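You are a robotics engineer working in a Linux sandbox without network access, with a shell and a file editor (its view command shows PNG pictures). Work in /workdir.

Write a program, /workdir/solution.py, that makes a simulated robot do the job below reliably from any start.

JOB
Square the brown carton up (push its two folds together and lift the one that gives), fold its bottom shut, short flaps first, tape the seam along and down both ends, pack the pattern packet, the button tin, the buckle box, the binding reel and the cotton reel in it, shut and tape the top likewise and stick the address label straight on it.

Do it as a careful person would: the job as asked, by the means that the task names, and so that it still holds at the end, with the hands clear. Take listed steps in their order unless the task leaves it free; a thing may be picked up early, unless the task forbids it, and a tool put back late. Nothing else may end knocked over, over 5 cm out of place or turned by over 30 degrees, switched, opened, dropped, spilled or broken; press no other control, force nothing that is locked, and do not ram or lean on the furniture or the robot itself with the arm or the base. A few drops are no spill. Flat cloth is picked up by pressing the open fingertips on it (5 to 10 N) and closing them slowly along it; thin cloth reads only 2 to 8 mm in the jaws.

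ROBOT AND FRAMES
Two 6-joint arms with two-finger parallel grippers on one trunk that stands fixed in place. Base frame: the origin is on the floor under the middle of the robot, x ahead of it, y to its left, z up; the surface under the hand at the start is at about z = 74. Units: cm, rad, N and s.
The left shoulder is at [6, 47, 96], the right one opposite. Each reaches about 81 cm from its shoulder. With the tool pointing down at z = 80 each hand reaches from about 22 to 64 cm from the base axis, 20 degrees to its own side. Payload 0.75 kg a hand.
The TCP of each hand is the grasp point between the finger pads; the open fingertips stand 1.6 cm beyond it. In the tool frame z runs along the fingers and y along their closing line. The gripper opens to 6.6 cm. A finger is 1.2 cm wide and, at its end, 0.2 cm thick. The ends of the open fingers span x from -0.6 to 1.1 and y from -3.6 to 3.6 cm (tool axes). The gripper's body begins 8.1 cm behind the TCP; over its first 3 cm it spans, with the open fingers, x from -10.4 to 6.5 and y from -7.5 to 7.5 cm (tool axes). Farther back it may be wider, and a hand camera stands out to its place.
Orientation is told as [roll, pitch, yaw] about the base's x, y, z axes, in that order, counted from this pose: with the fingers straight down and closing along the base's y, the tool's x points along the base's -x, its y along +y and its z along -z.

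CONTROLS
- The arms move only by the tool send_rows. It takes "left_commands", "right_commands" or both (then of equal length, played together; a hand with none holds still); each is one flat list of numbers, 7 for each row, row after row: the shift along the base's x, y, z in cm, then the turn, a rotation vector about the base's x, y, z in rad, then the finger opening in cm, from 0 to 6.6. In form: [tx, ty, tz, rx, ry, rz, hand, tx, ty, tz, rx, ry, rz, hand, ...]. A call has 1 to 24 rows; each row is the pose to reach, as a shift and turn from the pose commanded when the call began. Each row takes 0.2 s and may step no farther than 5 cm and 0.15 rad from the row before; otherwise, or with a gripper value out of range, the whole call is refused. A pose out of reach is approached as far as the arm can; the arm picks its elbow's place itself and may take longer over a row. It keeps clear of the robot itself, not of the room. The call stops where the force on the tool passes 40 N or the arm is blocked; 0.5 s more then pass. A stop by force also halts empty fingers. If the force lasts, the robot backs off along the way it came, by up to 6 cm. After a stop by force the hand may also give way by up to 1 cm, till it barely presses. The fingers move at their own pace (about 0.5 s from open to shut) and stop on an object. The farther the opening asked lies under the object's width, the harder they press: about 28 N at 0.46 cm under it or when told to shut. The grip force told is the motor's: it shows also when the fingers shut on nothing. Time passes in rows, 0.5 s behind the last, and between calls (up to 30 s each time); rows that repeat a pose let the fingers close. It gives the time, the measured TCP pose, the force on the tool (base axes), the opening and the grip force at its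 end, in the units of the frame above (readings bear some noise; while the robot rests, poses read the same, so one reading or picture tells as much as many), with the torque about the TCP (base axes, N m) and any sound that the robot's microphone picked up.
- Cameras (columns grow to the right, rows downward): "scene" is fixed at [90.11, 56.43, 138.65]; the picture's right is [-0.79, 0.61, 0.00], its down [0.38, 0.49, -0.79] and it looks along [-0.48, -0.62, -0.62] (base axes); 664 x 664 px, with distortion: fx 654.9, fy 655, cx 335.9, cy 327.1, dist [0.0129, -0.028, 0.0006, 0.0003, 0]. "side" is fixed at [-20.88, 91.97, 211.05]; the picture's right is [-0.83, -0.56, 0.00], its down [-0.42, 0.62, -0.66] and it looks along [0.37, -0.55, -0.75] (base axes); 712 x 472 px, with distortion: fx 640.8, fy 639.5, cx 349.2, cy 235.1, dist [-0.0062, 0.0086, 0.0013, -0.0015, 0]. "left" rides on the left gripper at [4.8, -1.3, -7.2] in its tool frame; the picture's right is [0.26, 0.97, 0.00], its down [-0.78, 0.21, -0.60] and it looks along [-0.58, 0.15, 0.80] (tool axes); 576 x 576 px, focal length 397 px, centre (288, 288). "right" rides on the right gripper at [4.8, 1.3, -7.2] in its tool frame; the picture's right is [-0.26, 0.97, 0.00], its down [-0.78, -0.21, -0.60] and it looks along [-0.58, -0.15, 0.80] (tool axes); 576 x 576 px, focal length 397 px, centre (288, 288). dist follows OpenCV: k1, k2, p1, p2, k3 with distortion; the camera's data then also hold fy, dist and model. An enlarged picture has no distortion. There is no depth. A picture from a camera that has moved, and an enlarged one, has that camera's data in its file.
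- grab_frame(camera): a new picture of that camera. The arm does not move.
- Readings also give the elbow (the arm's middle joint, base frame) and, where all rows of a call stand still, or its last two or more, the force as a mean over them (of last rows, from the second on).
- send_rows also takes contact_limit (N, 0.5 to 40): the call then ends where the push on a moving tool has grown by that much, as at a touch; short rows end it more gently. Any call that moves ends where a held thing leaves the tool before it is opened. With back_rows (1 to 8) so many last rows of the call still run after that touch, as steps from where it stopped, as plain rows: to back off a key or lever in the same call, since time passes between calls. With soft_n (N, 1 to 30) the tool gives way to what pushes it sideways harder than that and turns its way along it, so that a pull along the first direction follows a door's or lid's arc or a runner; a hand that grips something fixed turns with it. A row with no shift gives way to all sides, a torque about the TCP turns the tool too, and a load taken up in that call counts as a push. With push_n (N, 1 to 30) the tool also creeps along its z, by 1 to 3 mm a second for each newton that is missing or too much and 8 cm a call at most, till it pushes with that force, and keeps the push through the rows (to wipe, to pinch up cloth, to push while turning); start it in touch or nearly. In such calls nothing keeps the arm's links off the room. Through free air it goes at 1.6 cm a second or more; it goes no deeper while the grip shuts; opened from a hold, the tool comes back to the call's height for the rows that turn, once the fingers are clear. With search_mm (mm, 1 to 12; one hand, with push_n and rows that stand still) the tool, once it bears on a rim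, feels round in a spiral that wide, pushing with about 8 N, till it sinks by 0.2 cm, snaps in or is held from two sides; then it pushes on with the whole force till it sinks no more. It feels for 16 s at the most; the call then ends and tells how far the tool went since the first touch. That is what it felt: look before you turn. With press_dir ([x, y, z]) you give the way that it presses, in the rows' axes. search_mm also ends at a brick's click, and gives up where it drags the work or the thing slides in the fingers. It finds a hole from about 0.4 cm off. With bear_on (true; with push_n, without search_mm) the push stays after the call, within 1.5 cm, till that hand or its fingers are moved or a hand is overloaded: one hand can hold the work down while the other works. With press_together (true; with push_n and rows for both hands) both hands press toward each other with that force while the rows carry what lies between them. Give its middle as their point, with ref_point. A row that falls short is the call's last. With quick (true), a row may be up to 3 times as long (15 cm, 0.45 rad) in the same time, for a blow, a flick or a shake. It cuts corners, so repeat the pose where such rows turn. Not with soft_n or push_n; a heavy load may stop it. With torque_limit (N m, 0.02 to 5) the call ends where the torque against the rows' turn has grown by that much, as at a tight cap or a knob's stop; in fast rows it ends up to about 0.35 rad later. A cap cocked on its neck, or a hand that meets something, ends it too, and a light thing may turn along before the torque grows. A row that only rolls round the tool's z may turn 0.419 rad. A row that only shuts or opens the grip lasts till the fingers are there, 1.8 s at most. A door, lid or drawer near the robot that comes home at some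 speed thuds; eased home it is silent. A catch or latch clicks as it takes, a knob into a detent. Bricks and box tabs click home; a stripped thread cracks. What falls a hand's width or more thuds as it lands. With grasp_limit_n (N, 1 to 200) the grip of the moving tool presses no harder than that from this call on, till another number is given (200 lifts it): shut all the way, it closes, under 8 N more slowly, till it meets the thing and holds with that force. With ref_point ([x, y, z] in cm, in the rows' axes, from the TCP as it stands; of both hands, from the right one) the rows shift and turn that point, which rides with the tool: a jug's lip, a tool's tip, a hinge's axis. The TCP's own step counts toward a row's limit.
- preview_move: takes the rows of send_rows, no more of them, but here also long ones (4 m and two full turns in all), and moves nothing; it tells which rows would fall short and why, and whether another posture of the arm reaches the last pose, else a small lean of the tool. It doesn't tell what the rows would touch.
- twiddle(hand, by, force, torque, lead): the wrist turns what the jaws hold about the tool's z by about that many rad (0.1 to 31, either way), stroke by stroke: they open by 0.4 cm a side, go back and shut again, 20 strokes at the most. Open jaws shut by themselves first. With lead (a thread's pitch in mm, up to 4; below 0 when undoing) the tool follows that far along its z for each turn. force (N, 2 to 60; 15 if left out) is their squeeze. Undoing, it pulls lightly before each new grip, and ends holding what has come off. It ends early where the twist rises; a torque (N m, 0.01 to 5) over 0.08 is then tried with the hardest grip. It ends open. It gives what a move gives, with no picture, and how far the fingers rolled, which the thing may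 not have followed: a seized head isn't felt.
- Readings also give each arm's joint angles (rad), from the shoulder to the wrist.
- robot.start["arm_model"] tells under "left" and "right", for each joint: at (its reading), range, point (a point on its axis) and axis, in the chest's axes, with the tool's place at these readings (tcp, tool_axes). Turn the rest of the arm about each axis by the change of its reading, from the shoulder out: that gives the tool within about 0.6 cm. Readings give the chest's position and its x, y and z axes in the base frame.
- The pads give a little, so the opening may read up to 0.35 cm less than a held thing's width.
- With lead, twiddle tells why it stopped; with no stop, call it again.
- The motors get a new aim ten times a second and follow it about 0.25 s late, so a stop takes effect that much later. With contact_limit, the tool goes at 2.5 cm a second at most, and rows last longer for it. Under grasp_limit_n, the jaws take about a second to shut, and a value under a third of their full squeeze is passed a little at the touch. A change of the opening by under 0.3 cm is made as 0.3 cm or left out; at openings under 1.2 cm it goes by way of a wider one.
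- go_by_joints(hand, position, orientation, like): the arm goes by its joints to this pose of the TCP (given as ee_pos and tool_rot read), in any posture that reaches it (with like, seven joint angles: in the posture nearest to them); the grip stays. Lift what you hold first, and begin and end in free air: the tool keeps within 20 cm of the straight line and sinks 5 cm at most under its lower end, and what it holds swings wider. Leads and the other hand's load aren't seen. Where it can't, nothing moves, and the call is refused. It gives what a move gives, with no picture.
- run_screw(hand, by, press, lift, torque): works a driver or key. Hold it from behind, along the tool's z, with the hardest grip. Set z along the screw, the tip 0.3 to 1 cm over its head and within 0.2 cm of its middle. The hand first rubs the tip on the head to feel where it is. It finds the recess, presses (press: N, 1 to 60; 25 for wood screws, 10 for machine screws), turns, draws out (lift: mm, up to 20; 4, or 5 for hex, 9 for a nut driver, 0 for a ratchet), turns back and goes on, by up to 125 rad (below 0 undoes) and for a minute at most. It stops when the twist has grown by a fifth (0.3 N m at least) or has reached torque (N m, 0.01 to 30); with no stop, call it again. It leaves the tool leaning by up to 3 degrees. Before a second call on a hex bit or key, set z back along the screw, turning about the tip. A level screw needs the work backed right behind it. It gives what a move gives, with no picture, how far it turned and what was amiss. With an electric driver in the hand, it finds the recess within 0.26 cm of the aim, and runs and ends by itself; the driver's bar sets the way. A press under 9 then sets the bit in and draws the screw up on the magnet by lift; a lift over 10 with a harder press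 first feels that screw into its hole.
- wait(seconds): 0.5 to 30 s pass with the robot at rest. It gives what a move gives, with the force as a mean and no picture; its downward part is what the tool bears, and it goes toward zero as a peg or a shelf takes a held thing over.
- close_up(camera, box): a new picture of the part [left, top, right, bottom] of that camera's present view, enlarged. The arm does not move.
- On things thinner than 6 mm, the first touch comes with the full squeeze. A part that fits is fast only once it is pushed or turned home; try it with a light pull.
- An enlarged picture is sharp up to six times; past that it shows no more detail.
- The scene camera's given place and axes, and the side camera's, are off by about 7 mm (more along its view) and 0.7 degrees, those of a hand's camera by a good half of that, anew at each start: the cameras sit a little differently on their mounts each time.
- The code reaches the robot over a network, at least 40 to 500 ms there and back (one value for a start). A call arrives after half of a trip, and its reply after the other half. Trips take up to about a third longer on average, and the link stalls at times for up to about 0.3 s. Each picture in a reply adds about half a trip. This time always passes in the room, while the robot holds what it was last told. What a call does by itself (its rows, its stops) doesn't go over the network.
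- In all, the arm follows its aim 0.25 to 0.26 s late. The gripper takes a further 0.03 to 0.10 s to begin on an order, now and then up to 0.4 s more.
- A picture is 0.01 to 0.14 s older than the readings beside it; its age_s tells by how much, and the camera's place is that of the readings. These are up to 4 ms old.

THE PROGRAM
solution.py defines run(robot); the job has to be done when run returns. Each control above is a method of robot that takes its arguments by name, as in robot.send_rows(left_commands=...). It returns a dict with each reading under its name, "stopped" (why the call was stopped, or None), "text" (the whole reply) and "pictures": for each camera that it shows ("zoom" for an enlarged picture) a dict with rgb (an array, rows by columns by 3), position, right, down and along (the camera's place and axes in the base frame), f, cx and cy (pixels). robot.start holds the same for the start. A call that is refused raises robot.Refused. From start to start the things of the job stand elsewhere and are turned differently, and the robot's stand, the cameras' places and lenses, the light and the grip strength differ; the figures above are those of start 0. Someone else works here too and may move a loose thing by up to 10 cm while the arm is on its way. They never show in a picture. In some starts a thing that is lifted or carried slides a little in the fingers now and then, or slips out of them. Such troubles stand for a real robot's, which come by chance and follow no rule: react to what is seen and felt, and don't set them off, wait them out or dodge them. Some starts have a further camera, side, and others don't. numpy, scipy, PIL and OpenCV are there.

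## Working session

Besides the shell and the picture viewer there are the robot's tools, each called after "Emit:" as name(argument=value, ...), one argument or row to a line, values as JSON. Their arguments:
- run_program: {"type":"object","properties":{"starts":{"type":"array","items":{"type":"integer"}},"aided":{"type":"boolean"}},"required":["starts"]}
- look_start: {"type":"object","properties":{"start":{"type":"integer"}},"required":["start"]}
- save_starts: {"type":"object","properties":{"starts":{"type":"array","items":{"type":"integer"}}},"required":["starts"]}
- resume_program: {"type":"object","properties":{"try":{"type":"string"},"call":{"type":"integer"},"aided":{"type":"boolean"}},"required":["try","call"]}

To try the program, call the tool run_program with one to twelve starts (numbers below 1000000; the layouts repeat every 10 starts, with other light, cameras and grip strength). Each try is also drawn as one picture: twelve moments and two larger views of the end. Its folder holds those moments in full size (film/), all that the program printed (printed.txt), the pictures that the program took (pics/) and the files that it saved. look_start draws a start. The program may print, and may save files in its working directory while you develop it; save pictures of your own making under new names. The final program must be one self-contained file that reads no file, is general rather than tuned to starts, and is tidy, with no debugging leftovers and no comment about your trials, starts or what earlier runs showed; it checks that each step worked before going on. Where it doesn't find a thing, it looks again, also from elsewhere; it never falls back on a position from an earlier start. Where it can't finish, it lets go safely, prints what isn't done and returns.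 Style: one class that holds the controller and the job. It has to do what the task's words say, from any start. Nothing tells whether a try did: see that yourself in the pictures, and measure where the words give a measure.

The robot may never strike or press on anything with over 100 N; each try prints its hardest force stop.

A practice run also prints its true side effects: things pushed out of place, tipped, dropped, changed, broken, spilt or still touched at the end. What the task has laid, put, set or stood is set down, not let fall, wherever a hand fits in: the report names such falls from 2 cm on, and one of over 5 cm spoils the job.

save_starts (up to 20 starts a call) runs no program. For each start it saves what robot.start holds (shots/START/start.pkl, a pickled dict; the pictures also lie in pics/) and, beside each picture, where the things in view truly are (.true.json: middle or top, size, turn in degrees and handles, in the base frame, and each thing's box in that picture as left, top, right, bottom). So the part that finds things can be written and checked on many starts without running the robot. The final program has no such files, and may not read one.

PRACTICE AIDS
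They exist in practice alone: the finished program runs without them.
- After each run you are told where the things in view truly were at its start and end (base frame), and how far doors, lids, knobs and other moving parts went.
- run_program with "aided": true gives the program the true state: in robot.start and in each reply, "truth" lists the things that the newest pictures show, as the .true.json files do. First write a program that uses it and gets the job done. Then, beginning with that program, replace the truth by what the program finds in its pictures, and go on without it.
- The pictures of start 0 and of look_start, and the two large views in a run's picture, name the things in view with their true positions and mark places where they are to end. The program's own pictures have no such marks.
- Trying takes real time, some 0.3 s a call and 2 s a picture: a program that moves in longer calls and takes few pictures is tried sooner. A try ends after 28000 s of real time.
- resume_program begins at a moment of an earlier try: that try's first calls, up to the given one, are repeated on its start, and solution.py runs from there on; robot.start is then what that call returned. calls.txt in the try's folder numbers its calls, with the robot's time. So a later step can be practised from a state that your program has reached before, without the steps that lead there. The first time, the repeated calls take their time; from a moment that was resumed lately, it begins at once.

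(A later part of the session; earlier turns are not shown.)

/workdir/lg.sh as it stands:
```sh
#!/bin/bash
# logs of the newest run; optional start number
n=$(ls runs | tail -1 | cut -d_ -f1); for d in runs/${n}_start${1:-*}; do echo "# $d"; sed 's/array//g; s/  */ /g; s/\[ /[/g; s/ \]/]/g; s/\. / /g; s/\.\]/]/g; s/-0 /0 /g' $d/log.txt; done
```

Emit:
run_program(
  starts=[187,200,191,192,193,194,195,196,197,198,199,201],
  aided=true,
)

```text
start 187: the program ran to its end; ended at 1029 s after 548 calls; force stops 0; side effects: none; picture: runs/072_start187/film.png
truly, at the start (base frame, cm): brown carton middle [39.0, 0.2, 74.2], turned -99.0 degrees; pattern packet middle [54.8, 49.3, 75.9], turned -6.0 degrees; brown carton inside top [34.6, 0.8, 81.8], turned -99.0 degrees; button tin middle [48.7, 41.0, 76.1], turned -10.0 degrees; buckle box middle [57.6, 39.4, 76.0], turned -18.0 degrees; binding reel middle [47.1, 32.6, 76.0], turned -10.0 degrees; cotton reel middle [56.0, 30.9, 77.4], turned -10.0 degrees; address label middle [46.8, -48.1, 82.4], turned -90.0 degrees; brown carton back wall middle [36.7, -14.7, 75.1], turned to 178.0 degrees (shut 90.0, open 0.0); brown carton back bottom flap middle [27.9, -13.3, 75.1], turned to 0.0 degrees (shut 90.0, open 0.0); brown carton left wall middle [39.5, 3.6, 74.8], turned to 2.0 degrees (shut 90.0, open 0.0); brown carton front bottom flap middle [30.2, 1.5, 74.2], turned to 0.0 degrees (shut 90.0, open 0.0); brown carton left bottom flap middle [31.1, 4.9, 74.8], turned to 0.0 degrees (shut 90.0, open 0.0); brown carton back top flap middle [45.5, -16.0, 75.1], turned to 0.0 degrees (shut 90.0, open 0.0); brown carton front top flap middle [47.7, -1.2, 74.2], turned to 0.0 degrees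 (shut 90.0, open 0.0); brown carton left top flap middle [47.9, 2.3, 74.8], turned to 0.0 degrees (shut 90.0, open 0.0)
truly, at the end (base frame, cm): brown carton middle [44.0, -0.2, 79.2], turned -31.0 degrees; pattern packet middle [38.4, -5.6, 75.7], turned -31.0 degrees; brown carton inside top [40.0, -6.7, 74.8], turned -31.0 degrees; button tin middle [41.6, -7.9, 77.9], turned 3.0 degrees; buckle box middle [35.7, -4.3, 77.8], turned 149.0 degrees; binding reel middle [41.1, -7.5, 80.2], turned 3.0 degrees; address label middle [37.9, -9.2, 84.5], turned -120.0 degrees; label feeder middle [49.5, -48.1, 78.6], turned -90.0 degrees; packing tool board middle [44.4, -41.3, 74.4], turned -90.0 degrees; red tape gun middle [45.0, -35.3, 77.8], turned 8.0 degrees; goods board middle [52.8, 38.6, 74.4], turned -10.0 degrees
truly, parts that move: brown carton back wall turns from 90 (shut) to 0 (open) degrees: 178 at the start, 45 to 178 on the way, 91.3 at the end; brown carton back bottom flap turns from 90 (shut) to 0 (open) degrees: 0 at the start, -6.7 to 90.3 on the way, 90 at the end; brown carton left wall turns from 90 (shut) to 0 (open) degrees: 2 at the start, 2 to 135 on the way, 88.7 at the end; brown carton front bottom flap turns from 90 (shut) to 0 (open) degrees: 0 at the start, -3.2 to 90.3 on the way, 90 at the end; brown carton left bottom flap turns from 90 (shut) to 0 (open) degrees: 0 at the start, 0 to 127.8 on the way, 89.7 at the end; brown carton back top flap turns from 90 (shut) to 0 (open) degrees: 0 at the start, -43.9 to 90.4 on the way, 90.2 at the end; brown carton front top flap turns from 90 (shut) to 0 (open) degrees: 0 at the start, -41.2 to 90.3 on the way, 90.3 at the end; brown carton left top flap turns from 90 (shut) to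 0 (open) degrees: 0 at the start, 0 to 128.6 on the way, 89.9 at the end

start 200: the program ran to its end; ended at 237 s after 138 calls; force stops 4, the hardest at 45 N; side effects: none; picture: runs/072_start200/film.png
truly, at the start (base frame, cm): brown carton middle [40.7, -2.8, 74.2], turned -97.0 degrees; pattern packet middle [46.1, 17.1, 75.9], turned -180.0 degrees; brown carton inside top [36.2, -2.3, 81.8], turned -97.0 degrees; button tin middle [51.3, 26.0, 76.1], turned 176.0 degrees; buckle box middle [42.3, 26.6, 76.0], turned 168.0 degrees; binding reel middle [51.9, 34.6, 76.0], turned 176.0 degrees; cotton reel middle [42.9, 35.2, 77.4], turned 176.0 degrees; address label middle [49.0, -53.2, 82.4], turned -94.0 degrees; brown carton back bottom flap middle [30.1, -16.7, 75.1], turned to 0.0 degrees (shut 90.0, open 0.0); brown carton front bottom flap middle [31.8, -1.8, 74.2], turned to 0.0 degrees (shut 90.0, open 0.0); brown carton left bottom flap middle [32.6, 1.6, 74.8], turned to 0.0 degrees (shut 90.0, open 0.0); brown carton right bottom flap middle [30.1, -20.2, 74.4], turned to -0.0 degrees (shut 90.0, open 0.0); brown carton back wall middle [39.0, -17.7, 75.1], turned to 178.0 degrees (shut 90.0, open 0.0); brown carton left wall middle [41.1, 0.7, 74.8], turned to 2.0 degrees (shut 90.0, open 0.0); brown carton right wall middle [38.6, -21.2, 74.4], turned to 2.0 degrees (shut 90.0, open 0.0); brown carton back top flap middle [47.8, -18.7, 75.1], turned to 0.0 degrees (shut 90.0, open 0.0)
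truly, at the end (base frame, cm): brown carton middle [42.5, 5.4, 86.6], turned -76.0 degrees; pattern packet middle [47.0, 20.9, 75.9], turned -179.0 degrees; brown carton inside top [50.0, 7.3, 91.1], turned -76.0 degrees; button tin middle [51.9, 29.8, 76.1], turned 176.0 degrees; buckle box middle [43.1, 30.3, 76.0], turned 169.0 degrees; binding reel middle [52.4, 38.3, 76.0], turned 176.0 degrees; cotton reel middle [43.6, 38.7, 77.4], turned 177.0 degrees; address label middle [49.0, -53.2, 82.4], turned -94.0 degrees; label feeder middle [51.6, -53.4, 78.6], turned -94.0 degrees; red tape gun middle [47.1, -40.0, 77.8], turned 6.0 degrees; packing tool board middle [47.0, -46.2, 74.4], turned -94.0 degrees; goods board middle [47.6, 31.9, 74.4], turned 177.0 degrees; brown carton left bottom flap middle [47.6, 15.9, 95.1], turned to 0.0 degrees (shut 90.0, open 0.0)
truly, parts that move: brown carton back bottom flap turns from 90 (shut) to 0 (open) degrees: 0 at the start, -32.6 to 0.9 on the way, -15.6 at the end; brown carton front bottom flap turns from 90 (shut) to 0 (open) degrees: 0 at the start, -7.6 to 0.6 on the way, 0.6 at the end; brown carton left bottom flap turns from 90 (shut) to 0 (open) degrees: 0 at the start, 0 to 0 on the way, 0 at the end; brown carton right bottom flap turns from 90 (shut) to 0 (open) degrees: -0 at the start, -0 to 73.8 on the way, 39.6 at the end; brown carton back wall turns from 90 (shut) to 0 (open) degrees: 178 at the start, 45 to 178 on the way, 107.3 at the end; brown carton left wall turns from 90 (shut) to 0 (open) degrees: 2 at the start, 2 to 135 on the way, 72.7 at the end; brown carton right wall turns from 90 (shut) to 0 (open) degrees: 2 at the start, 2 to 135 on the way, 72.7 at the end; brown carton back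 top flap turns from 90 (shut) to 0 (open) degrees: 0 at the start, 0 to 0 on the way, 0 at the end

start 191: the program ran to its end; ended at 854 s after 546 calls; force stops 0; side effects: none; picture: runs/072_start191/film.png
truly, at the start (base frame, cm): brown carton middle [44.7, -0.1, 74.2], turned -100.0 degrees; pattern packet middle [43.7, 30.0, 75.9], turned 135.0 degrees; brown carton inside top [40.3, 0.7, 81.8], turned -100.0 degrees; button tin middle [53.6, 32.7, 76.1], turned 131.0 degrees; buckle box middle [47.7, 39.5, 76.0], turned 123.0 degrees; binding reel middle [60.1, 38.3, 76.0], turned 131.0 degrees; cotton reel middle [54.2, 45.1, 77.4], turned 131.0 degrees; address label middle [51.3, -50.7, 82.4], turned -91.0 degrees; brown carton front bottom flap middle [35.9, 1.4, 74.2], turned to 0.0 degrees (shut 90.0, open 0.0); brown carton left bottom flap middle [36.9, 4.8, 74.8], turned to 0.0 degrees (shut 90.0, open 0.0); brown carton back bottom flap middle [33.3, -13.3, 75.1], turned to 0.0 degrees (shut 90.0, open 0.0); brown carton left wall middle [45.3, 3.4, 74.8], turned to 2.0 degrees (shut 90.0, open 0.0); brown carton back wall middle [42.1, -14.9, 75.1], turned to 178.0 degrees (shut 90.0, open 0.0); goods board middle [51.9, 37.1, 74.4], turned 131.0 degrees; brown carton left top flap middle [53.6, 1.9, 74.8], turned to 0.0 degrees (shut 90.0, open 0.0); brown carton front top flap middle [53.4, -1.6, 74.2], turned to 0.0 degrees (shut 90.0, open 0.0)
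truly, at the end (base frame, cm): brown carton middle [43.5, 0.0, 79.2], turned -30.0 degrees; pattern packet middle [37.8, -5.8, 75.7], turned 151.0 degrees; brown carton inside top [39.6, -6.6, 74.8], turned -30.0 degrees; button tin middle [41.2, -7.6, 77.9], turned 147.0 degrees; buckle box middle [35.4, -4.7, 77.8], turned 151.0 degrees; binding reel middle [40.4, -7.3, 80.2], turned 102.0 degrees; cotton reel middle [46.2, -10.3, 77.2], turned 162.0 degrees; address label middle [38.3, -9.6, 84.5], turned -120.0 degrees; label feeder middle [53.9, -50.8, 78.6], turned -91.0 degrees; packing tool board middle [48.9, -43.9, 74.4], turned -91.0 degrees; red tape gun middle [48.6, -36.4, 77.8], turned 18.0 degrees; goods board middle [51.9, 37.1, 74.4], turned 131.0 degrees
truly, parts that move: brown carton front bottom flap turns from 90 (shut) to 0 (open) degrees: 0 at the start, -2.8 to 90.3 on the way, 90 at the end; brown carton left bottom flap turns from 90 (shut) to 0 (open) degrees: 0 at the start, 0 to 127.9 on the way, 89.7 at the end; brown carton back bottom flap turns from 90 (shut) to 0 (open) degrees: 0 at the start, -5.6 to 90.3 on the way, 90 at the end; brown carton left wall turns from 90 (shut) to 0 (open) degrees: 2 at the start, 2 to 135 on the way, 88.8 at the end; brown carton back wall turns from 90 (shut) to 0 (open) degrees: 178 at the start, 45 to 178 on the way, 91.2 at the end; brown carton left top flap turns from 90 (shut) to 0 (open) degrees: 0 at the start, 0 to 128.5 on the way, 89.9 at the end; brown carton front top flap turns from 90 (shut) to 0 (open) degrees: 0 at the start, -40 to 90.3 on the way, 90.2 at the end; brown carton back top flap turns from 90 (shut) to 0 (open) degrees: 0 at the start, -41 to 90.4 on the way, 90.2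 at the end

start 192: the program ran to its end; ended at 786 s after 540 calls; force stops 0; side effects: none; picture: runs/072_start192/film.png
truly, at the start (base frame, cm): brown carton middle [33.8, 10.2, 74.2], turned -79.0 degrees; pattern packet middle [55.6, 39.4, 75.9], turned -146.0 degrees; brown carton inside top [29.5, 9.4, 81.8], turned -79.0 degrees; button tin middle [54.9, 49.6, 76.1], turned -150.0 degrees; buckle box middle [47.1, 45.0, 76.0], turned -158.0 degrees; binding reel middle [50.5, 57.0, 76.0], turned -150.0 degrees; cotton reel middle [42.7, 52.4, 77.4], turned -150.0 degrees; address label middle [42.4, -40.0, 82.4], turned -95.0 degrees; brown carton back wall middle [36.7, -4.5, 75.1], turned to 178.0 degrees (shut 90.0, open 0.0); brown carton back bottom flap middle [28.0, -6.2, 75.1], turned to 0.0 degrees (shut 90.0, open 0.0); brown carton back top flap middle [45.4, -2.7, 75.1], turned to 0.0 degrees (shut 90.0, open 0.0); brown carton left wall middle [33.1, 13.7, 74.8], turned to 2.0 degrees (shut 90.0, open 0.0); brown carton front bottom flap middle [25.1, 8.5, 74.2], turned to 0.0 degrees (shut 90.0, open 0.0); brown carton right top flap middle [45.7, -6.3, 74.4], turned to -0.0 degrees (shut 90.0, open 0.0); brown carton front top flap middle [42.5, 12.0, 74.2], turned to 0.0 degrees (shut 90.0, open 0.0); brown carton left bottom flap middle [24.8, 12.0, 74.8], turned to 0.0 degrees (shut 90.0, open 0.0)
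truly, at the end (base frame, cm): brown carton middle [43.4, 0.0, 79.2], turned -30.0 degrees; pattern packet middle [37.4, -5.4, 75.7], turned -30.0 degrees; button tin middle [40.8, -7.2, 77.9], turned -149.0 degrees; buckle box middle [35.5, -4.3, 77.8], turned 150.0 degrees; binding reel middle [40.6, -6.9, 80.2], turned -164.0 degrees; cotton reel middle [45.6, -10.3, 77.2], turned -76.0 degrees; address label middle [38.0, -9.1, 84.5], turned -121.0 degrees; label feeder middle [45.0, -40.2, 78.6], turned -95.0 degrees; goods board middle [50.2, 48.7, 74.4], turned -150.0 degrees; packing tool board middle [40.5, -33.0, 74.4], turned -95.0 degrees; red tape gun middle [41.1, -26.6, 77.8], turned 8.0 degrees
truly, parts that move: brown carton back wall turns from 90 (shut) to 0 (open) degrees: 178 at the start, 45 to 178 on the way, 91.2 at the end; brown carton back bottom flap turns from 90 (shut) to 0 (open) degrees: 0 at the start, -6.4 to 90.3 on the way, 90 at the end; brown carton back top flap turns from 90 (shut) to 0 (open) degrees: 0 at the start, -44.7 to 90.4 on the way, 90.2 at the end; brown carton left wall turns from 90 (shut) to 0 (open) degrees: 2 at the start, 2 to 135 on the way, 88.8 at the end; brown carton front bottom flap turns from 90 (shut) to 0 (open) degrees: 0 at the start, -1.7 to 90.3 on the way, 90 at the end; brown carton right top flap turns from 90 (shut) to 0 (open) degrees: -0 at the start, -0 to 123.2 on the way, 89.9 at the end; brown carton front top flap turns from 90 (shut) to 0 (open) degrees: 0 at the start, -42.1 to 90.3 on the way, 90.2 at the end; brown carton left bottom flap turns from 90 (shut) to 0 (open) degrees: 0 at the start, 0 to 127.1 on the way, 89.7 at the end

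start 193: the program ran to its end; ended at 315 s after 211 calls; force stops 7, the hardest at 60 N; side effects: none; picture: runs/072_start193/film.png
truly, at the start (base frame, cm): brown carton middle [43.0, 3.5, 74.2], turned -90.0 degrees; pattern packet middle [67.8, 29.9, 75.9], turned -129.0 degrees; brown carton inside top [38.5, 3.5, 81.8], turned -90.0 degrees; button tin middle [64.1, 39.5, 76.1], turned -133.0 degrees; buckle box middle [58.0, 32.9, 76.0], turned -141.0 degrees; binding reel middle [57.8, 45.4, 76.0], turned -133.0 degrees; cotton reel middle [51.7, 38.8, 77.4], turned -133.0 degrees; address label middle [47.5, -45.8, 82.4], turned -90.0 degrees; brown carton front bottom flap middle [34.1, 3.5, 74.2], turned to 0.0 degrees (shut 90.0, open 0.0); brown carton left bottom flap middle [34.5, 7.0, 74.8], turned to 0.0 degrees (shut 90.0, open 0.0); brown carton back bottom flap middle [34.1, -11.5, 75.1], turned to 0.0 degrees (shut 90.0, open 0.0); brown carton left wall middle [43.0, 7.0, 74.8], turned to 2.0 degrees (shut 90.0, open 0.0); brown carton back wall middle [43.0, -11.5, 75.1], turned to 178.0 degrees (shut 90.0, open 0.0); brown carton front top flap middle [51.9, 3.5, 74.2], turned to 0.0 degrees (shut 90.0, open 0.0); brown carton left top flap middle [51.5, 7.0, 74.8], turned to 0.0 degrees (shut 90.0, open 0.0); brown carton back top flap middle [51.9, -11.5, 75.1], turned to 0.0 degrees (shut 90.0, open 0.0)
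truly, at the end (base frame, cm): brown carton middle [38.0, -7.0, 86.6], turned -34.0 degrees; pattern packet middle [67.8, 29.9, 75.9], turned -129.0 degrees; brown carton inside top [42.3, -0.6, 91.1], turned -34.0 degrees; button tin middle [64.1, 39.5, 76.1], turned -133.0 degrees; buckle box middle [58.0, 32.9, 76.0], turned -141.0 degrees; binding reel middle [57.8, 45.4, 76.0], turned -133.0 degrees; cotton reel middle [51.7, 38.8, 77.4], turned -133.0 degrees; address label middle [47.5, -45.8, 82.4], turned -90.0 degrees; label feeder middle [50.1, -45.8, 78.6], turned -90.0 degrees; packing tool board middle [45.0, -39.0, 74.4], turned -90.0 degrees; red tape gun middle [44.9, -33.3, 77.8], turned 7.0 degrees
truly, parts that move: brown carton front bottom flap turns from 90 (shut) to 0 (open) degrees: 0 at the start, -1 to 90.3 on the way, 51.9 at the end; brown carton left bottom flap turns from 90 (shut) to 0 (open) degrees: 0 at the start, 0 to 126.8 on the way, 86.9 at the end; brown carton back bottom flap turns from 90 (shut) to 0 (open) degrees: 0 at the start, -6.3 to 90.3 on the way, 47.3 at the end; brown carton left wall turns from 90 (shut) to 0 (open) degrees: 2 at the start, 2 to 135 on the way, 90.1 at the end; brown carton back wall turns from 90 (shut) to 0 (open) degrees: 178 at the start, 45 to 178 on the way, 89.9 at the end; brown carton front top flap turns from 90 (shut) to 0 (open) degrees: 0 at the start, -21 to 6.5 on the way, -8.8 at the end; brown carton left top flap turns from 90 (shut) to 0 (open) degrees: 0 at the start, -1.2 to 0 on the way, -1.2 at the end; brown carton back top flap turns from 90 (shut) to 0 (open) degrees: 0 at the start, -3.7 to 6.9 on the way, 6.9 at the end

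start 194: the program ran to its end; ended at 894 s after 545 calls; force stops 0; side effects: none; picture: runs/072_start194/film.png
truly, at the start (base frame, cm): brown carton middle [42.8, 3.5, 74.2], turned -68.0 degrees; pattern packet middle [40.3, 42.8, 75.9], turned 75.0 degrees; brown carton inside top [38.7, 1.8, 81.8], turned -68.0 degrees; button tin middle [47.5, 35.6, 76.1], turned 71.0 degrees; buckle box middle [50.5, 44.1, 76.0], turned 63.0 degrees; binding reel middle [55.7, 32.8, 76.0], turned 71.0 degrees; cotton reel middle [58.6, 41.3, 77.4], turned 71.0 degrees; address label middle [48.9, -46.9, 82.4], turned -93.0 degrees; brown carton front bottom flap middle [34.6, 0.2, 74.2], turned to 0.0 degrees (shut 90.0, open 0.0); brown carton left bottom flap middle [33.6, 3.6, 74.8], turned to 0.0 degrees (shut 90.0, open 0.0); brown carton left wall middle [41.5, 6.8, 74.8], turned to 2.0 degrees (shut 90.0, open 0.0); brown carton back bottom flap middle [40.1, -13.7, 75.1], turned to 0.0 degrees (shut 90.0, open 0.0); goods board middle [50.5, 39.3, 74.4], turned 71.0 degrees; brown carton back wall middle [48.4, -10.4, 75.1], turned to 178.0 degrees (shut 90.0, open 0.0); brown carton left top flap middle [49.4, 9.9, 74.8], turned to 0.0 degrees (shut 90.0, open 0.0); brown carton front top flap middle [51.1, 6.8, 74.2], turned to 0.0 degrees (shut 90.0, open 0.0)
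truly, at the end (base frame, cm): brown carton middle [43.9, 1.1, 79.2], turned -31.0 degrees; pattern packet middle [37.7, -4.2, 75.7], turned 150.0 degrees; button tin middle [41.2, -6.5, 77.9], turned 85.0 degrees; buckle box middle [35.6, -3.2, 77.8], turned 150.0 degrees; binding reel middle [40.8, -6.4, 80.2], turned -5.0 degrees; cotton reel middle [45.9, -9.2, 77.2], turned 83.0 degrees; address label middle [38.8, -8.5, 84.5], turned -121.0 degrees; label feeder middle [51.7, -47.0, 78.6], turned -93.0 degrees; packing tool board middle [46.8, -40.0, 74.4], turned -92.0 degrees; red tape gun middle [47.4, -33.8, 77.8], turned 10.0 degrees; goods board middle [50.5, 39.3, 74.4], turned 71.0 degrees
truly, parts that move: brown carton front bottom flap turns from 90 (shut) to 0 (open) degrees: 0 at the start, -0.8 to 90.3 on the way, 90 at the end; brown carton left bottom flap turns from 90 (shut) to 0 (open) degrees: 0 at the start, 0 to 126.8 on the way, 89.7 at the end; brown carton left wall turns from 90 (shut) to 0 (open) degrees: 2 at the start, 2 to 135 on the way, 88.8 at the end; brown carton back bottom flap turns from 90 (shut) to 0 (open) degrees: 0 at the start, -6.7 to 90.3 on the way, 90 at the end; brown carton back wall turns from 90 (shut) to 0 (open) degrees: 178 at the start, 45 to 178 on the way, 91.2 at the end; brown carton left top flap turns from 90 (shut) to 0 (open) degrees: 0 at the start, 0 to 128.7 on the way, 89.9 at the end; brown carton front top flap turns from 90 (shut) to 0 (open) degrees: 0 at the start, -38.2 to 90.3 on the way, 90.3 at the end; brown carton back top flap turns from 90 (shut) to 0 (open) degrees: 0 at the start, -41.1 to 90.4 on the way, 90.2 at the end

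start 195: the program ran to its end; ended at 874 s after 541 calls; force stops 0; side effects: none; picture: runs/072_start195/film.png
truly, at the start (base frame, cm): brown carton middle [37.2, 15.5, 74.2], turned -90.0 degrees; pattern packet middle [43.7, 44.4, 75.9], turned 98.0 degrees; brown carton inside top [32.7, 15.5, 81.8], turned -90.0 degrees; button tin middle [53.1, 40.5, 76.1], turned 94.0 degrees; buckle box middle [52.6, 49.5, 76.0], turned 86.0 degrees; binding reel middle [61.7, 41.0, 76.0], turned 94.0 degrees; cotton reel middle [61.2, 50.0, 77.4], turned 94.0 degrees; address label middle [51.3, -39.7, 82.4], turned -91.0 degrees; brown carton back bottom flap middle [28.2, 0.6, 75.1], turned to 0.0 degrees (shut 90.0, open 0.0); brown carton back wall middle [37.1, 0.5, 75.1], turned to 178.0 degrees (shut 90.0, open 0.0); brown carton front bottom flap middle [28.3, 15.5, 74.2], turned to 0.0 degrees (shut 90.0, open 0.0); brown carton left bottom flap middle [28.7, 19.1, 74.8], turned to 0.0 degrees (shut 90.0, open 0.0); brown carton back top flap middle [46.0, 0.4, 75.1], turned to 0.0 degrees (shut 90.0, open 0.0); brown carton left wall middle [37.2, 19.0, 74.8], turned to 2.0 degrees (shut 90.0, open 0.0); brown carton front top flap middle [46.1, 15.4, 74.2], turned to 0.0 degrees (shut 90.0, open 0.0); brown carton left top flap middle [45.7, 18.9, 74.8], turned to 0.0 degrees (shut 90.0, open 0.0)
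truly, at the end (base frame, cm): brown carton middle [43.6, 0.7, 79.2], turned -27.0 degrees; pattern packet middle [38.2, -5.1, 75.7], turned 153.0 degrees; brown carton inside top [40.1, -6.1, 74.8], turned -27.0 degrees; button tin middle [41.9, -6.9, 77.9], turned 126.0 degrees; buckle box middle [35.7, -3.9, 77.8], turned 153.0 degrees; binding reel middle [41.4, -6.8, 80.2], turned 80.0 degrees; cotton reel middle [46.5, -9.1, 77.2], turned 110.0 degrees; address label middle [38.7, -8.7, 84.5], turned -117.0 degrees; label feeder middle [53.9, -39.7, 78.6], turned -91.0 degrees; goods board middle [54.4, 45.1, 74.4], turned 94.0 degrees; packing tool board middle [48.8, -32.9, 74.4], turned -91.0 degrees; red tape gun middle [49.7, -27.6, 77.8], turned 6.0 degrees
truly, parts that move: brown carton back bottom flap turns from 90 (shut) to 0 (open) degrees: 0 at the start, -5.7 to 90.3 on the way, 90 at the end; brown carton back wall turns from 90 (shut) to 0 (open) degrees: 178 at the start, 45 to 178 on the way, 91 at the end; brown carton front bottom flap turns from 90 (shut) to 0 (open) degrees: 0 at the start, -2.4 to 90.3 on the way, 90 at the end; brown carton left bottom flap turns from 90 (shut) to 0 (open) degrees: 0 at the start, 0 to 127 on the way, 89.7 at the end; brown carton back top flap turns from 90 (shut) to 0 (open) degrees: 0 at the start, -43.5 to 90.4 on the way, 90.3 at the end; brown carton left wall turns from 90 (shut) to 0 (open) degrees: 2 at the start, 2 to 135 on the way, 89 at the end; brown carton front top flap turns from 90 (shut) to 0 (open) degrees: 0 at the start, -38.9 to 90.3 on the way, 90.3 at the end; brown carton left top flap turns from 90 (shut) to 0 (open) degrees: 0 at the start, 0 to 128.5 on the way, 89.9 at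 the end

start 196: the program ran to its end; ended at 817 s after 565 calls; force stops 0; side effects: none; picture: runs/072_start196/film.png
truly, at the start (base frame, cm): brown carton middle [45.3, 10.4, 74.2], turned -87.0 degrees; pattern packet middle [59.3, 35.2, 75.9], turned -84.0 degrees; brown carton inside top [40.8, 10.1, 81.8], turned -87.0 degrees; button tin middle [50.0, 39.4, 76.1], turned -88.0 degrees; buckle box middle [50.3, 30.4, 76.0], turned -96.0 degrees; binding reel middle [41.4, 39.1, 76.0], turned -88.0 degrees; cotton reel middle [41.7, 30.1, 77.4], turned -88.0 degrees; address label middle [54.8, -41.4, 82.4], turned -86.0 degrees; brown carton back bottom flap middle [37.2, -5.1, 75.1], turned to 0.0 degrees (shut 90.0, open 0.0); brown carton back wall middle [46.1, -4.6, 75.1], turned to 178.0 degrees (shut 90.0, open 0.0); brown carton front bottom flap middle [36.4, 9.9, 74.2], turned to 0.0 degrees (shut 90.0, open 0.0); goods board middle [48.5, 34.8, 74.4], turned -88.0 degrees; brown carton left bottom flap middle [36.6, 13.4, 74.8], turned to 0.0 degrees (shut 90.0, open 0.0); brown carton back top flap middle [55.0, -4.1, 75.1], turned to 0.0 degrees (shut 90.0, open 0.0); brown carton left wall middle [45.1, 13.9, 74.8], turned to 2.0 degrees (shut 90.0, open 0.0); brown carton front top flap middle [54.2, 10.9, 74.2], turned to 0.0 degrees (shut 90.0, open 0.0)
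truly, at the end (base frame, cm): brown carton middle [43.9, 0.7, 79.2], turned -30.0 degrees; pattern packet middle [38.1, -5.0, 75.7], turned -29.0 degrees; brown carton inside top [40.0, -6.0, 74.8], turned -30.0 degrees; button tin middle [41.9, -6.7, 77.9], turned -72.0 degrees; buckle box middle [35.9, -3.8, 77.8], turned -29.0 degrees; binding reel middle [41.2, -6.6, 80.2], turned -74.0 degrees; cotton reel middle [46.0, -9.3, 77.2], turned 2.0 degrees; address label middle [38.5, -8.8, 84.5], turned -120.0 degrees; goods board middle [48.5, 34.8, 74.4], turned -88.0 degrees; label feeder middle [57.4, -41.2, 78.6], turned -86.0 degrees; packing tool board middle [51.9, -34.7, 74.4], turned -86.0 degrees
truly, parts that move: brown carton back bottom flap turns from 90 (shut) to 0 (open) degrees: 0 at the start, -6.4 to 90.3 on the way, 90 at the end; brown carton back wall turns from 90 (shut) to 0 (open) degrees: 178 at the start, 45 to 178 on the way, 91.3 at the end; brown carton front bottom flap turns from 90 (shut) to 0 (open) degrees: 0 at the start, -2.7 to 90.3 on the way, 90 at the end; brown carton left bottom flap turns from 90 (shut) to 0 (open) degrees: 0 at the start, 0 to 127.2 on the way, 89.7 at the end; brown carton back top flap turns from 90 (shut) to 0 (open) degrees: 0 at the start, -44.3 to 90.4 on the way, 90.2 at the end; brown carton left wall turns from 90 (shut) to 0 (open) degrees: 2 at the start, 2 to 135 on the way, 88.7 at the end; brown carton front top flap turns from 90 (shut) to 0 (open) degrees: 0 at the start, -39.3 to 90.3 on the way, 90.2 at the end; brown carton left top flap turns from 90 (shut) to 0 (open) degrees: 0 at the start, 0 to 129 on the way, 89.9 at the end

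start 197: the program ran to its end; ended at 984 s after 552 calls; force stops 0; side effects: none; picture: runs/072_start197/film.png
truly, at the start (base frame, cm): pattern packet middle [54.8, 49.2, 75.9], turned -7.0 degrees; brown carton inside top [34.6, 0.8, 81.8], turned -99.0 degrees; button tin middle [48.7, 41.0, 76.1], turned -11.0 degrees; buckle box middle [57.6, 39.4, 76.0], turned -19.0 degrees; binding reel middle [47.2, 32.6, 76.0], turned -11.0 degrees; cotton reel middle [56.0, 30.9, 77.4], turned -11.0 degrees; address label middle [46.8, -48.1, 82.4], turned -90.0 degrees; brown carton back wall middle [36.7, -14.7, 75.1], turned to 178.0 degrees (shut 90.0, open 0.0); brown carton left wall middle [39.5, 3.6, 74.8], turned to 2.0 degrees (shut 90.0, open 0.0); brown carton back bottom flap middle [27.9, -13.3, 75.1], turned to 0.0 degrees (shut 90.0, open 0.0); brown carton front bottom flap middle [30.2, 1.5, 74.2], turned to 0.0 degrees (shut 90.0, open 0.0); brown carton left bottom flap middle [31.1, 4.9, 74.8], turned to 0.0 degrees (shut 90.0, open 0.0); brown carton back top flap middle [45.5, -16.0, 75.1], turned to 0.0 degrees (shut 90.0, open 0.0); brown carton front top flap middle [47.7, -1.2, 74.2], turned to 0.0 degrees (shut 90.0, open 0.0); goods board middle [52.9, 38.6, 74.4], turned -11.0 degrees; brown carton left top flap middle [47.9, 2.3, 74.8], turned to 0.0 degrees (shut 90.0, open 0.0)
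truly, at the end (base frame, cm): brown carton middle [43.5, 1.3, 79.2], turned -29.0 degrees; pattern packet middle [38.1, -4.8, 75.7], turned -28.0 degrees; brown carton inside top [39.7, -5.4, 74.8], turned -29.0 degrees; button tin middle [41.2, -6.6, 77.9], turned 7.0 degrees; buckle box middle [35.4, -3.5, 77.8], turned 152.0 degrees; binding reel middle [40.6, -6.4, 80.2], turned 7.0 degrees; cotton reel middle [46.2, -9.3, 77.2], turned 5.0 degrees; address label middle [37.7, -7.9, 84.5], turned -119.0 degrees; label feeder middle [49.4, -48.2, 78.6], turned -90.0 degrees; packing tool board middle [44.4, -41.3, 74.4], turned -90.0 degrees; red tape gun middle [44.5, -35.5, 77.8], turned 8.0 degrees; goods board middle [52.9, 38.6, 74.4], turned -11.0 degrees
truly, parts that move: brown carton back wall turns from 90 (shut) to 0 (open) degrees: 178 at the start, 45 to 178 on the way, 91.2 at the end; brown carton left wall turns from 90 (shut) to 0 (open) degrees: 2 at the start, 2 to 135 on the way, 88.8 at the end; brown carton back bottom flap turns from 90 (shut) to 0 (open) degrees: 0 at the start, -6.2 to 90.3 on the way, 90 at the end; brown carton front bottom flap turns from 90 (shut) to 0 (open) degrees: 0 at the start, -2.1 to 90.3 on the way, 90 at the end; brown carton left bottom flap turns from 90 (shut) to 0 (open) degrees: 0 at the start, 0 to 126.8 on the way, 89.7 at the end; brown carton back top flap turns from 90 (shut) to 0 (open) degrees: 0 at the start, -45.8 to 90.4 on the way, 90.2 at the end; brown carton front top flap turns from 90 (shut) to 0 (open) degrees: 0 at the start, -42.6 to 90.3 on the way, 90.2 at the end; brown carton left top flap turns from 90 (shut) to 0 (open) degrees: 0 at the start, 0 to 129 on the way, 89.9 at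 the end

start 198: the program ran to its end; ended at 873 s after 541 calls; force stops 0; side effects: none; picture: runs/072_start198/film.png
truly, at the start (base frame, cm): brown carton middle [38.6, 11.7, 74.2], turned -83.0 degrees; pattern packet middle [55.4, 38.2, 75.9], turned -105.0 degrees; brown carton inside top [34.1, 11.1, 81.8], turned -83.0 degrees; button tin middle [48.2, 45.4, 76.1], turned -109.0 degrees; buckle box middle [45.3, 36.9, 76.0], turned -117.0 degrees; binding reel middle [40.0, 48.2, 76.0], turned -109.0 degrees; cotton reel middle [37.1, 39.7, 77.4], turned -109.0 degrees; address label middle [47.0, -39.5, 82.4], turned -89.0 degrees; brown carton back bottom flap middle [31.6, -4.3, 75.1], turned to 0.0 degrees (shut 90.0, open 0.0); brown carton back wall middle [40.4, -3.2, 75.1], turned to 178.0 degrees (shut 90.0, open 0.0); brown carton front bottom flap middle [29.7, 10.6, 74.2], turned to 0.0 degrees (shut 90.0, open 0.0); brown carton left bottom flap middle [29.7, 14.1, 74.8], turned to 0.0 degrees (shut 90.0, open 0.0); brown carton back top flap middle [49.2, -2.1, 75.1], turned to 0.0 degrees (shut 90.0, open 0.0); brown carton left wall middle [38.1, 15.1, 74.8], turned to 2.0 degrees (shut 90.0, open 0.0); brown carton front top flap middle [47.4, 12.7, 74.2], turned to 0.0 degrees (shut 90.0, open 0.0); brown carton left top flap middle [46.6, 16.2, 74.8], turned to 0.0 degrees (shut 90.0, open 0.0)
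truly, at the end (base frame, cm): brown carton middle [43.1, 0.9, 79.2], turned -29.0 degrees; pattern packet middle [37.3, -4.7, 75.7], turned -28.0 degrees; brown carton inside top [39.4, -5.8, 74.8], turned -29.0 degrees; button tin middle [40.8, -6.8, 77.9], turned -109.0 degrees; buckle box middle [35.1, -3.4, 77.8], turned -29.0 degrees; binding reel middle [40.2, -6.5, 80.2], turned -94.0 degrees; cotton reel middle [45.4, -9.3, 77.2], turned -4.0 degrees; address label middle [37.4, -8.3, 84.5], turned -119.0 degrees; label feeder middle [49.6, -39.4, 78.6], turned -89.0 degrees; goods board middle [45.2, 41.7, 74.4], turned -109.0 degrees; packing tool board middle [44.4, -32.7, 74.4], turned -89.0 degrees; red tape gun middle [44.6, -26.1, 77.8], turned 13.0 degrees
truly, parts that move: brown carton back bottom flap turns from 90 (shut) to 0 (open) degrees: 0 at the start, -6.9 to 90.3 on the way, 90 at the end; brown carton back wall turns from 90 (shut) to 0 (open) degrees: 178 at the start, 45 to 178 on the way, 91.2 at the end; brown carton front bottom flap turns from 90 (shut) to 0 (open) degrees: 0 at the start, -1 to 90.3 on the way, 90 at the end; brown carton left bottom flap turns from 90 (shut) to 0 (open) degrees: 0 at the start, 0 to 126.9 on the way, 89.7 at the end; brown carton back top flap turns from 90 (shut) to 0 (open) degrees: 0 at the start, -41.8 to 90.4 on the way, 90.3 at the end; brown carton left wall turns from 90 (shut) to 0 (open) degrees: 2 at the start, 2 to 135 on the way, 88.8 at the end; brown carton front top flap turns from 90 (shut) to 0 (open) degrees: 0 at the start, -37.9 to 90.3 on the way, 90.3 at the end; brown carton left top flap turns from 90 (shut) to 0 (open) degrees: 0 at the start, 0 to 128.2 on the way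, 90 at the end

start 199: the program ran to its end; ended at 1072 s after 551 calls; force stops 0; side effects: none; picture: runs/072_start199/film.png
truly, at the start (base frame, cm): brown carton middle [39.8, -5.5, 74.2], turned -107.0 degrees; pattern packet middle [45.8, 25.9, 75.9], turned 138.0 degrees; brown carton inside top [35.5, -4.3, 81.8], turned -107.0 degrees; button tin middle [55.6, 29.1, 76.1], turned 134.0 degrees; buckle box middle [49.3, 35.6, 76.0], turned 126.0 degrees; binding reel middle [61.7, 35.1, 76.0], turned 134.0 degrees; cotton reel middle [55.5, 41.5, 77.4], turned 134.0 degrees; address label middle [46.0, -55.3, 82.4], turned -91.0 degrees; goods board middle [53.6, 33.4, 74.4], turned 134.0 degrees; brown carton left bottom flap middle [32.7, 0.3, 74.8], turned to 0.0 degrees (shut 90.0, open 0.0); brown carton front bottom flap middle [31.3, -3.0, 74.2], turned to 0.0 degrees (shut 90.0, open 0.0); brown carton back bottom flap middle [27.0, -17.3, 75.1], turned to 0.0 degrees (shut 90.0, open 0.0); brown carton left wall middle [40.8, -2.2, 74.8], turned to 2.0 degrees (shut 90.0, open 0.0); brown carton back wall middle [35.5, -19.9, 75.1], turned to 178.0 degrees (shut 90.0, open 0.0); brown carton left top flap middle [48.9, -4.6, 74.8], turned to 0.0 degrees (shut 90.0, open 0.0); brown carton front top flap middle [48.3, -8.1, 74.2], turned to 0.0 degrees (shut 90.0, open 0.0)
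truly, at the end (base frame, cm): brown carton middle [44.4, 0.5, 79.2], turned -30.0 degrees; pattern packet middle [38.8, -5.1, 75.7], turned 150.0 degrees; brown carton inside top [40.6, -6.1, 74.8], turned -30.0 degrees; button tin middle [42.2, -7.1, 77.9], turned 164.0 degrees; buckle box middle [36.2, -3.8, 77.8], turned 151.0 degrees; binding reel middle [41.2, -6.6, 80.2], turned 150.0 degrees; cotton reel middle [46.2, -9.6, 77.2], turned 177.0 degrees; address label middle [39.5, -9.3, 84.5], turned -117.0 degrees; label feeder middle [48.7, -55.3, 78.6], turned -91.0 degrees; red tape gun middle [44.2, -41.8, 77.8], turned 13.0 degrees; packing tool board middle [43.7, -48.4, 74.4], turned -91.0 degrees; goods board middle [53.6, 33.4, 74.4], turned 134.0 degrees
truly, parts that move: brown carton left bottom flap turns from 90 (shut) to 0 (open) degrees: 0 at the start, 0 to 126.7 on the way, 89.7 at the end; brown carton front bottom flap turns from 90 (shut) to 0 (open) degrees: 0 at the start, -1.6 to 90.4 on the way, 90 at the end; brown carton back bottom flap turns from 90 (shut) to 0 (open) degrees: 0 at the start, -6.6 to 90.3 on the way, 90 at the end; brown carton left wall turns from 90 (shut) to 0 (open) degrees: 2 at the start, 2 to 135 on the way, 88.8 at the end; brown carton back wall turns from 90 (shut) to 0 (open) degrees: 178 at the start, 45 to 178 on the way, 91.2 at the end; brown carton left top flap turns from 90 (shut) to 0 (open) degrees: 0 at the start, 0 to 128.1 on the way, 89.9 at the end; brown carton front top flap turns from 90 (shut) to 0 (open) degrees: 0 at the start, -40.2 to 90.3 on the way, 90.2 at the end; brown carton back top flap turns from 90 (shut) to 0 (open) degrees: 0 at the start, -41.3 to 90.4 on the way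, 90.2 at the end

start 201: the program ran to its end; ended at 844 s after 547 calls; force stops 0; side effects: none; picture: runs/072_start201/film.png
truly, at the start (base frame, cm): brown carton middle [44.7, -0.1, 74.2], turned -100.0 degrees; pattern packet middle [43.7, 30.0, 75.9], turned 135.0 degrees; brown carton inside top [40.3, 0.7, 81.8], turned -100.0 degrees; button tin middle [53.6, 32.7, 76.1], turned 131.0 degrees; buckle box middle [47.7, 39.5, 76.0], turned 123.0 degrees; binding reel middle [60.1, 38.3, 76.0], turned 131.0 degrees; cotton reel middle [54.2, 45.1, 77.4], turned 131.0 degrees; address label middle [51.3, -50.7, 82.4], turned -91.0 degrees; brown carton back bottom flap middle [33.4, -13.3, 75.1], turned to 0.0 degrees (shut 90.0, open 0.0); brown carton front bottom flap middle [35.9, 1.4, 74.2], turned to 0.0 degrees (shut 90.0, open 0.0); brown carton back wall middle [42.1, -14.8, 75.1], turned to 178.0 degrees (shut 90.0, open 0.0); brown carton left bottom flap middle [36.9, 4.8, 74.8], turned to 0.0 degrees (shut 90.0, open 0.0); brown carton left wall middle [45.3, 3.4, 74.8], turned to 2.0 degrees (shut 90.0, open 0.0); brown carton back top flap middle [50.9, -16.4, 75.1], turned to 0.0 degrees (shut 90.0, open 0.0); brown carton front top flap middle [53.4, -1.6, 74.2], turned to 0.0 degrees (shut 90.0, open 0.0); brown carton left top flap middle [53.6, 1.9, 74.8], turned to 0.0 degrees (shut 90.0, open 0.0)
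truly, at the end (base frame, cm): brown carton middle [44.4, 1.1, 79.2], turned -29.0 degrees; pattern packet middle [39.1, -4.6, 75.7], turned 151.0 degrees; button tin middle [42.1, -6.4, 77.9], turned 147.0 degrees; buckle box middle [36.4, -3.3, 77.8], turned 151.0 degrees; binding reel middle [41.4, -6.0, 80.2], turned -167.0 degrees; cotton reel middle [46.7, -9.1, 77.2], turned 175.0 degrees; address label middle [39.5, -8.2, 84.5], turned -118.0 degrees; label feeder middle [53.9, -50.7, 78.6], turned -91.0 degrees; packing tool board middle [48.9, -43.9, 74.4], turned -91.0 degrees; red tape gun middle [49.3, -38.7, 77.8], turned 3.0 degrees; goods board middle [51.9, 37.1, 74.4], turned 131.0 degrees
truly, parts that move: brown carton back bottom flap turns from 90 (shut) to 0 (open) degrees: 0 at the start, -6.2 to 90.3 on the way, 90 at the end; brown carton front bottom flap turns from 90 (shut) to 0 (open) degrees: 0 at the start, -2.1 to 90.3 on the way, 90 at the end; brown carton back wall turns from 90 (shut) to 0 (open) degrees: 178 at the start, 45 to 178 on the way, 91.2 at the end; brown carton left bottom flap turns from 90 (shut) to 0 (open) degrees: 0 at the start, 0 to 126.5 on the way, 89.7 at the end; brown carton left wall turns from 90 (shut) to 0 (open) degrees: 2 at the start, 2 to 135 on the way, 88.8 at the end; brown carton back top flap turns from 90 (shut) to 0 (open) degrees: 0 at the start, -41.4 to 90.4 on the way, 90.3 at the end; brown carton front top flap turns from 90 (shut) to 0 (open) degrees: 0 at the start, -42.4 to 90.3 on the way, 90.3 at the end; brown carton left top flap turns from 90 (shut) to 0 (open) degrees: 0 at the start, 0 to 128.8 on the way, 90 at the end
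```

```bash
cd /workdir; ./lg.sh 200 | cut -c1-200 | sed -n '/square the/,$p' | grep -v "^ MOVED" | head -70
```

```text
== #40 square the carton up t78 real190
#42 search tape gun [47 -40 10] 0.84
#44 fit [40.6 -3.2 83.2] v2 0.01 L103 
#44 gaps [40.6 -3.2 83.2] 2.1 -> [39 -2.8 82] 0.9 gun [47 -40 10]
#51 fit [39 -2.6 82.2] v2 0.00 L94 
#51 gaps [39 -2.6 82.2] 0.9 -> [38.6 -2.6 82.2] 0.9 gun [47 -40 10]
#54 fit [39 -2.6 82.1] v2 0.00 L75 err[-0.2 -0.2 -0.2 -0.6 0] th=2 C[38.2 -9.9 74.8] y83
 !! #57 square_up:969 stopped in row 4 (right hand): the force on the tool passed its limit at 45 N (the reading
#57 landed 74.26 74.25 5.4 8.0
#61 lifted 0.41 0.75 37.08 36.22
#64 over le[0.8 1 -0]F[-11 21 5] re[1 -0.8 0.3]F[-5 -16 10] th=135 C[39 -8.9 91] y81
#68 free le[-0.1 0.1 -0.1]F[6 -3 -4] re[-0.1 0.1 -0.4]F[6 4 0] th=68 C[39.3 -4.2 81.5] y83
#73 fit [39.6 -1.6 82.5 67.6] v2 0.01 L74 
#77 pinched le[0.2 0.2 -0.1]F[0 0 -5] re[0 -0.2 0.3]F[1 0 -1] th=68 B[b-6] C[37.8 -3.9 83.4] y82 TILT78
#79 up le[0.2 0.1 0.5]F[-10 12 -1] re[0 -0.2 0.3]F[2 0 -1] th=75 C[36.4 -2 86.8] y101
#84 fit [36.3 -2.5 100.2 105.4 1.5 1.8 -0.4 -2.6] v2 0.00 L112 err[0.1 -0.3 0 -0.4 -0] th=75 C[36.2 -2.2 86.6] y101
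== #84 fold the bottom shut t156 real345
#87 anchor gap 0.24
#89 fit [36.2 -2.4 100.1 105.3 2.9 -0.6 -2.5 -3.3] v2 0.00 L94 err[0 -0.2 -0.1 0.2 -0.1] th=75 C[36.1 -2.2 86.8] y100
#94 30 le[-0.2 0 0.2]F[1 -1 4] re[0.3 -0.4 0.1]F[-4 -10 0] th=90 B[r31] C[36.1 -0.2 86.7] y100
#96 90 le[1.8 0.9 0.1]F[7 1 4] re[-0.6 0.6 2.2]F[-6 -6 22] th=80 B[f-4 b-24 r70] C[38.5 0.9 86.6] y111
 !! #97 fold_short:1090 stopped in row 4 (right hand): the force on the tool passed its limit at 45 N (the reading
#98 over le[2.1 1.1 0.1]F[0 0 -1] re[0 0 0]F[-8 -7 31] th=81 B[f-2 b-24 r73] C[38.8 1.1 86.6] y109
#100 let le[2 1 0.2]F[0 -1 0] re[-0.4 0.1 0]F[0 1 -4] th=84 B[b-13 r40] T[f2] C[38.4 0.5 86.4] y103
#104 fit [38.3 0.2 103.8 96.7 3.2 0.1 -1.6 36.1] v2 0.02 L65 err[-0.1 -0.4 0 0.4 0.7] th=84 B[b-13 r40] T[f2] C[38.4 0.5 86.6] y103
#108 30 le[2 1 0.1]F[0 0 1] re[-0.7 0.5 -0]F[-6 -7 -2] th=84 B[b-13 r41] C[38.4 0.5 86.6] y103
#110 90 le[4.6 2.5 0.1]F[8 4 -1] re[-0.7 0.7 2.5]F[-7 -7 23] th=76 B[f-5 b-32 r69] C[41.5 2.3 86.6] y113
 !! #111 fold_short:1090 stopped in row 6 (right hand): the force on the tool passed its limit at 45 N (the reading
#112 over le[5.6 2.9 0.1]F[1 -1 2] re[0 0 0]F[-6 -6 2] th=78 B[f-3 b-30 r70] C[42.2 2.8 86.6] y112
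#114 let le[5.1 2.6 0.2]F[1 -1 0] re[0.1 0.1 -0.2]F[-1 0 -4] th=82 B[f-2 b-15 r40] C[41.7 2.4 86.6] y107
#118 fit [41.5 1.8 108.9 100.5 -1.1 -1.8 -1.7 37.5] v2 0.03 L67 err[-0.2 -0.6 0 1.7 2.2] th=82 B[f-2 b-15 r40] C[41.7 2.4 86.6] y107
#122 30 le[5.2 2.7 0.1]F[0 0 1] re[-0.7 0.6 -0.2]F[-9 -8 -2] th=82 B[f-2 b-15 r43] C[41.7 2.4 86.6] y107
#124 90 le[8 4.6 0.1]F[7 3 -1] re[-0.8 0.6 2.7]F[-6 -7 22] th=74 B[f-8 b-33 r66] T[f-3] C[44.9 4.6 86.4] y115
 !! #125 fold_short:1090 stopped in row 5 (right hand): the force on the tool passed its limit at 45 N (the reading
#126 over le[8.6 4.7 0.1]F[1 -2 2] re[0 0 0]F[-8 -8 0] th=75 B[f-4 b-28 r66] T[f-4] C[45.1 4.8 86.3] y114
#128 let le[8.2 4.4 0.2]F[0 -2 1] re[-0.1 0.1 -0.4]F[0 0 -4] th=79 B[f-3 b-16 r40] C[44.8 4.3 86.6] y110
#132 fit [44.8 3.8 110.1 101.6 -15.4 -1.2 -3.3 38.3] v2 0.01 L83 err[0 -0.5 0 0.2 0.7] th=79 B[f-3 b-16 r40] C[44.8 4.3 86.6] y110
TROUBLE fold the bottom shut RuntimeError('a short flap does not stay folded') ['fold_bottom:1204']
```

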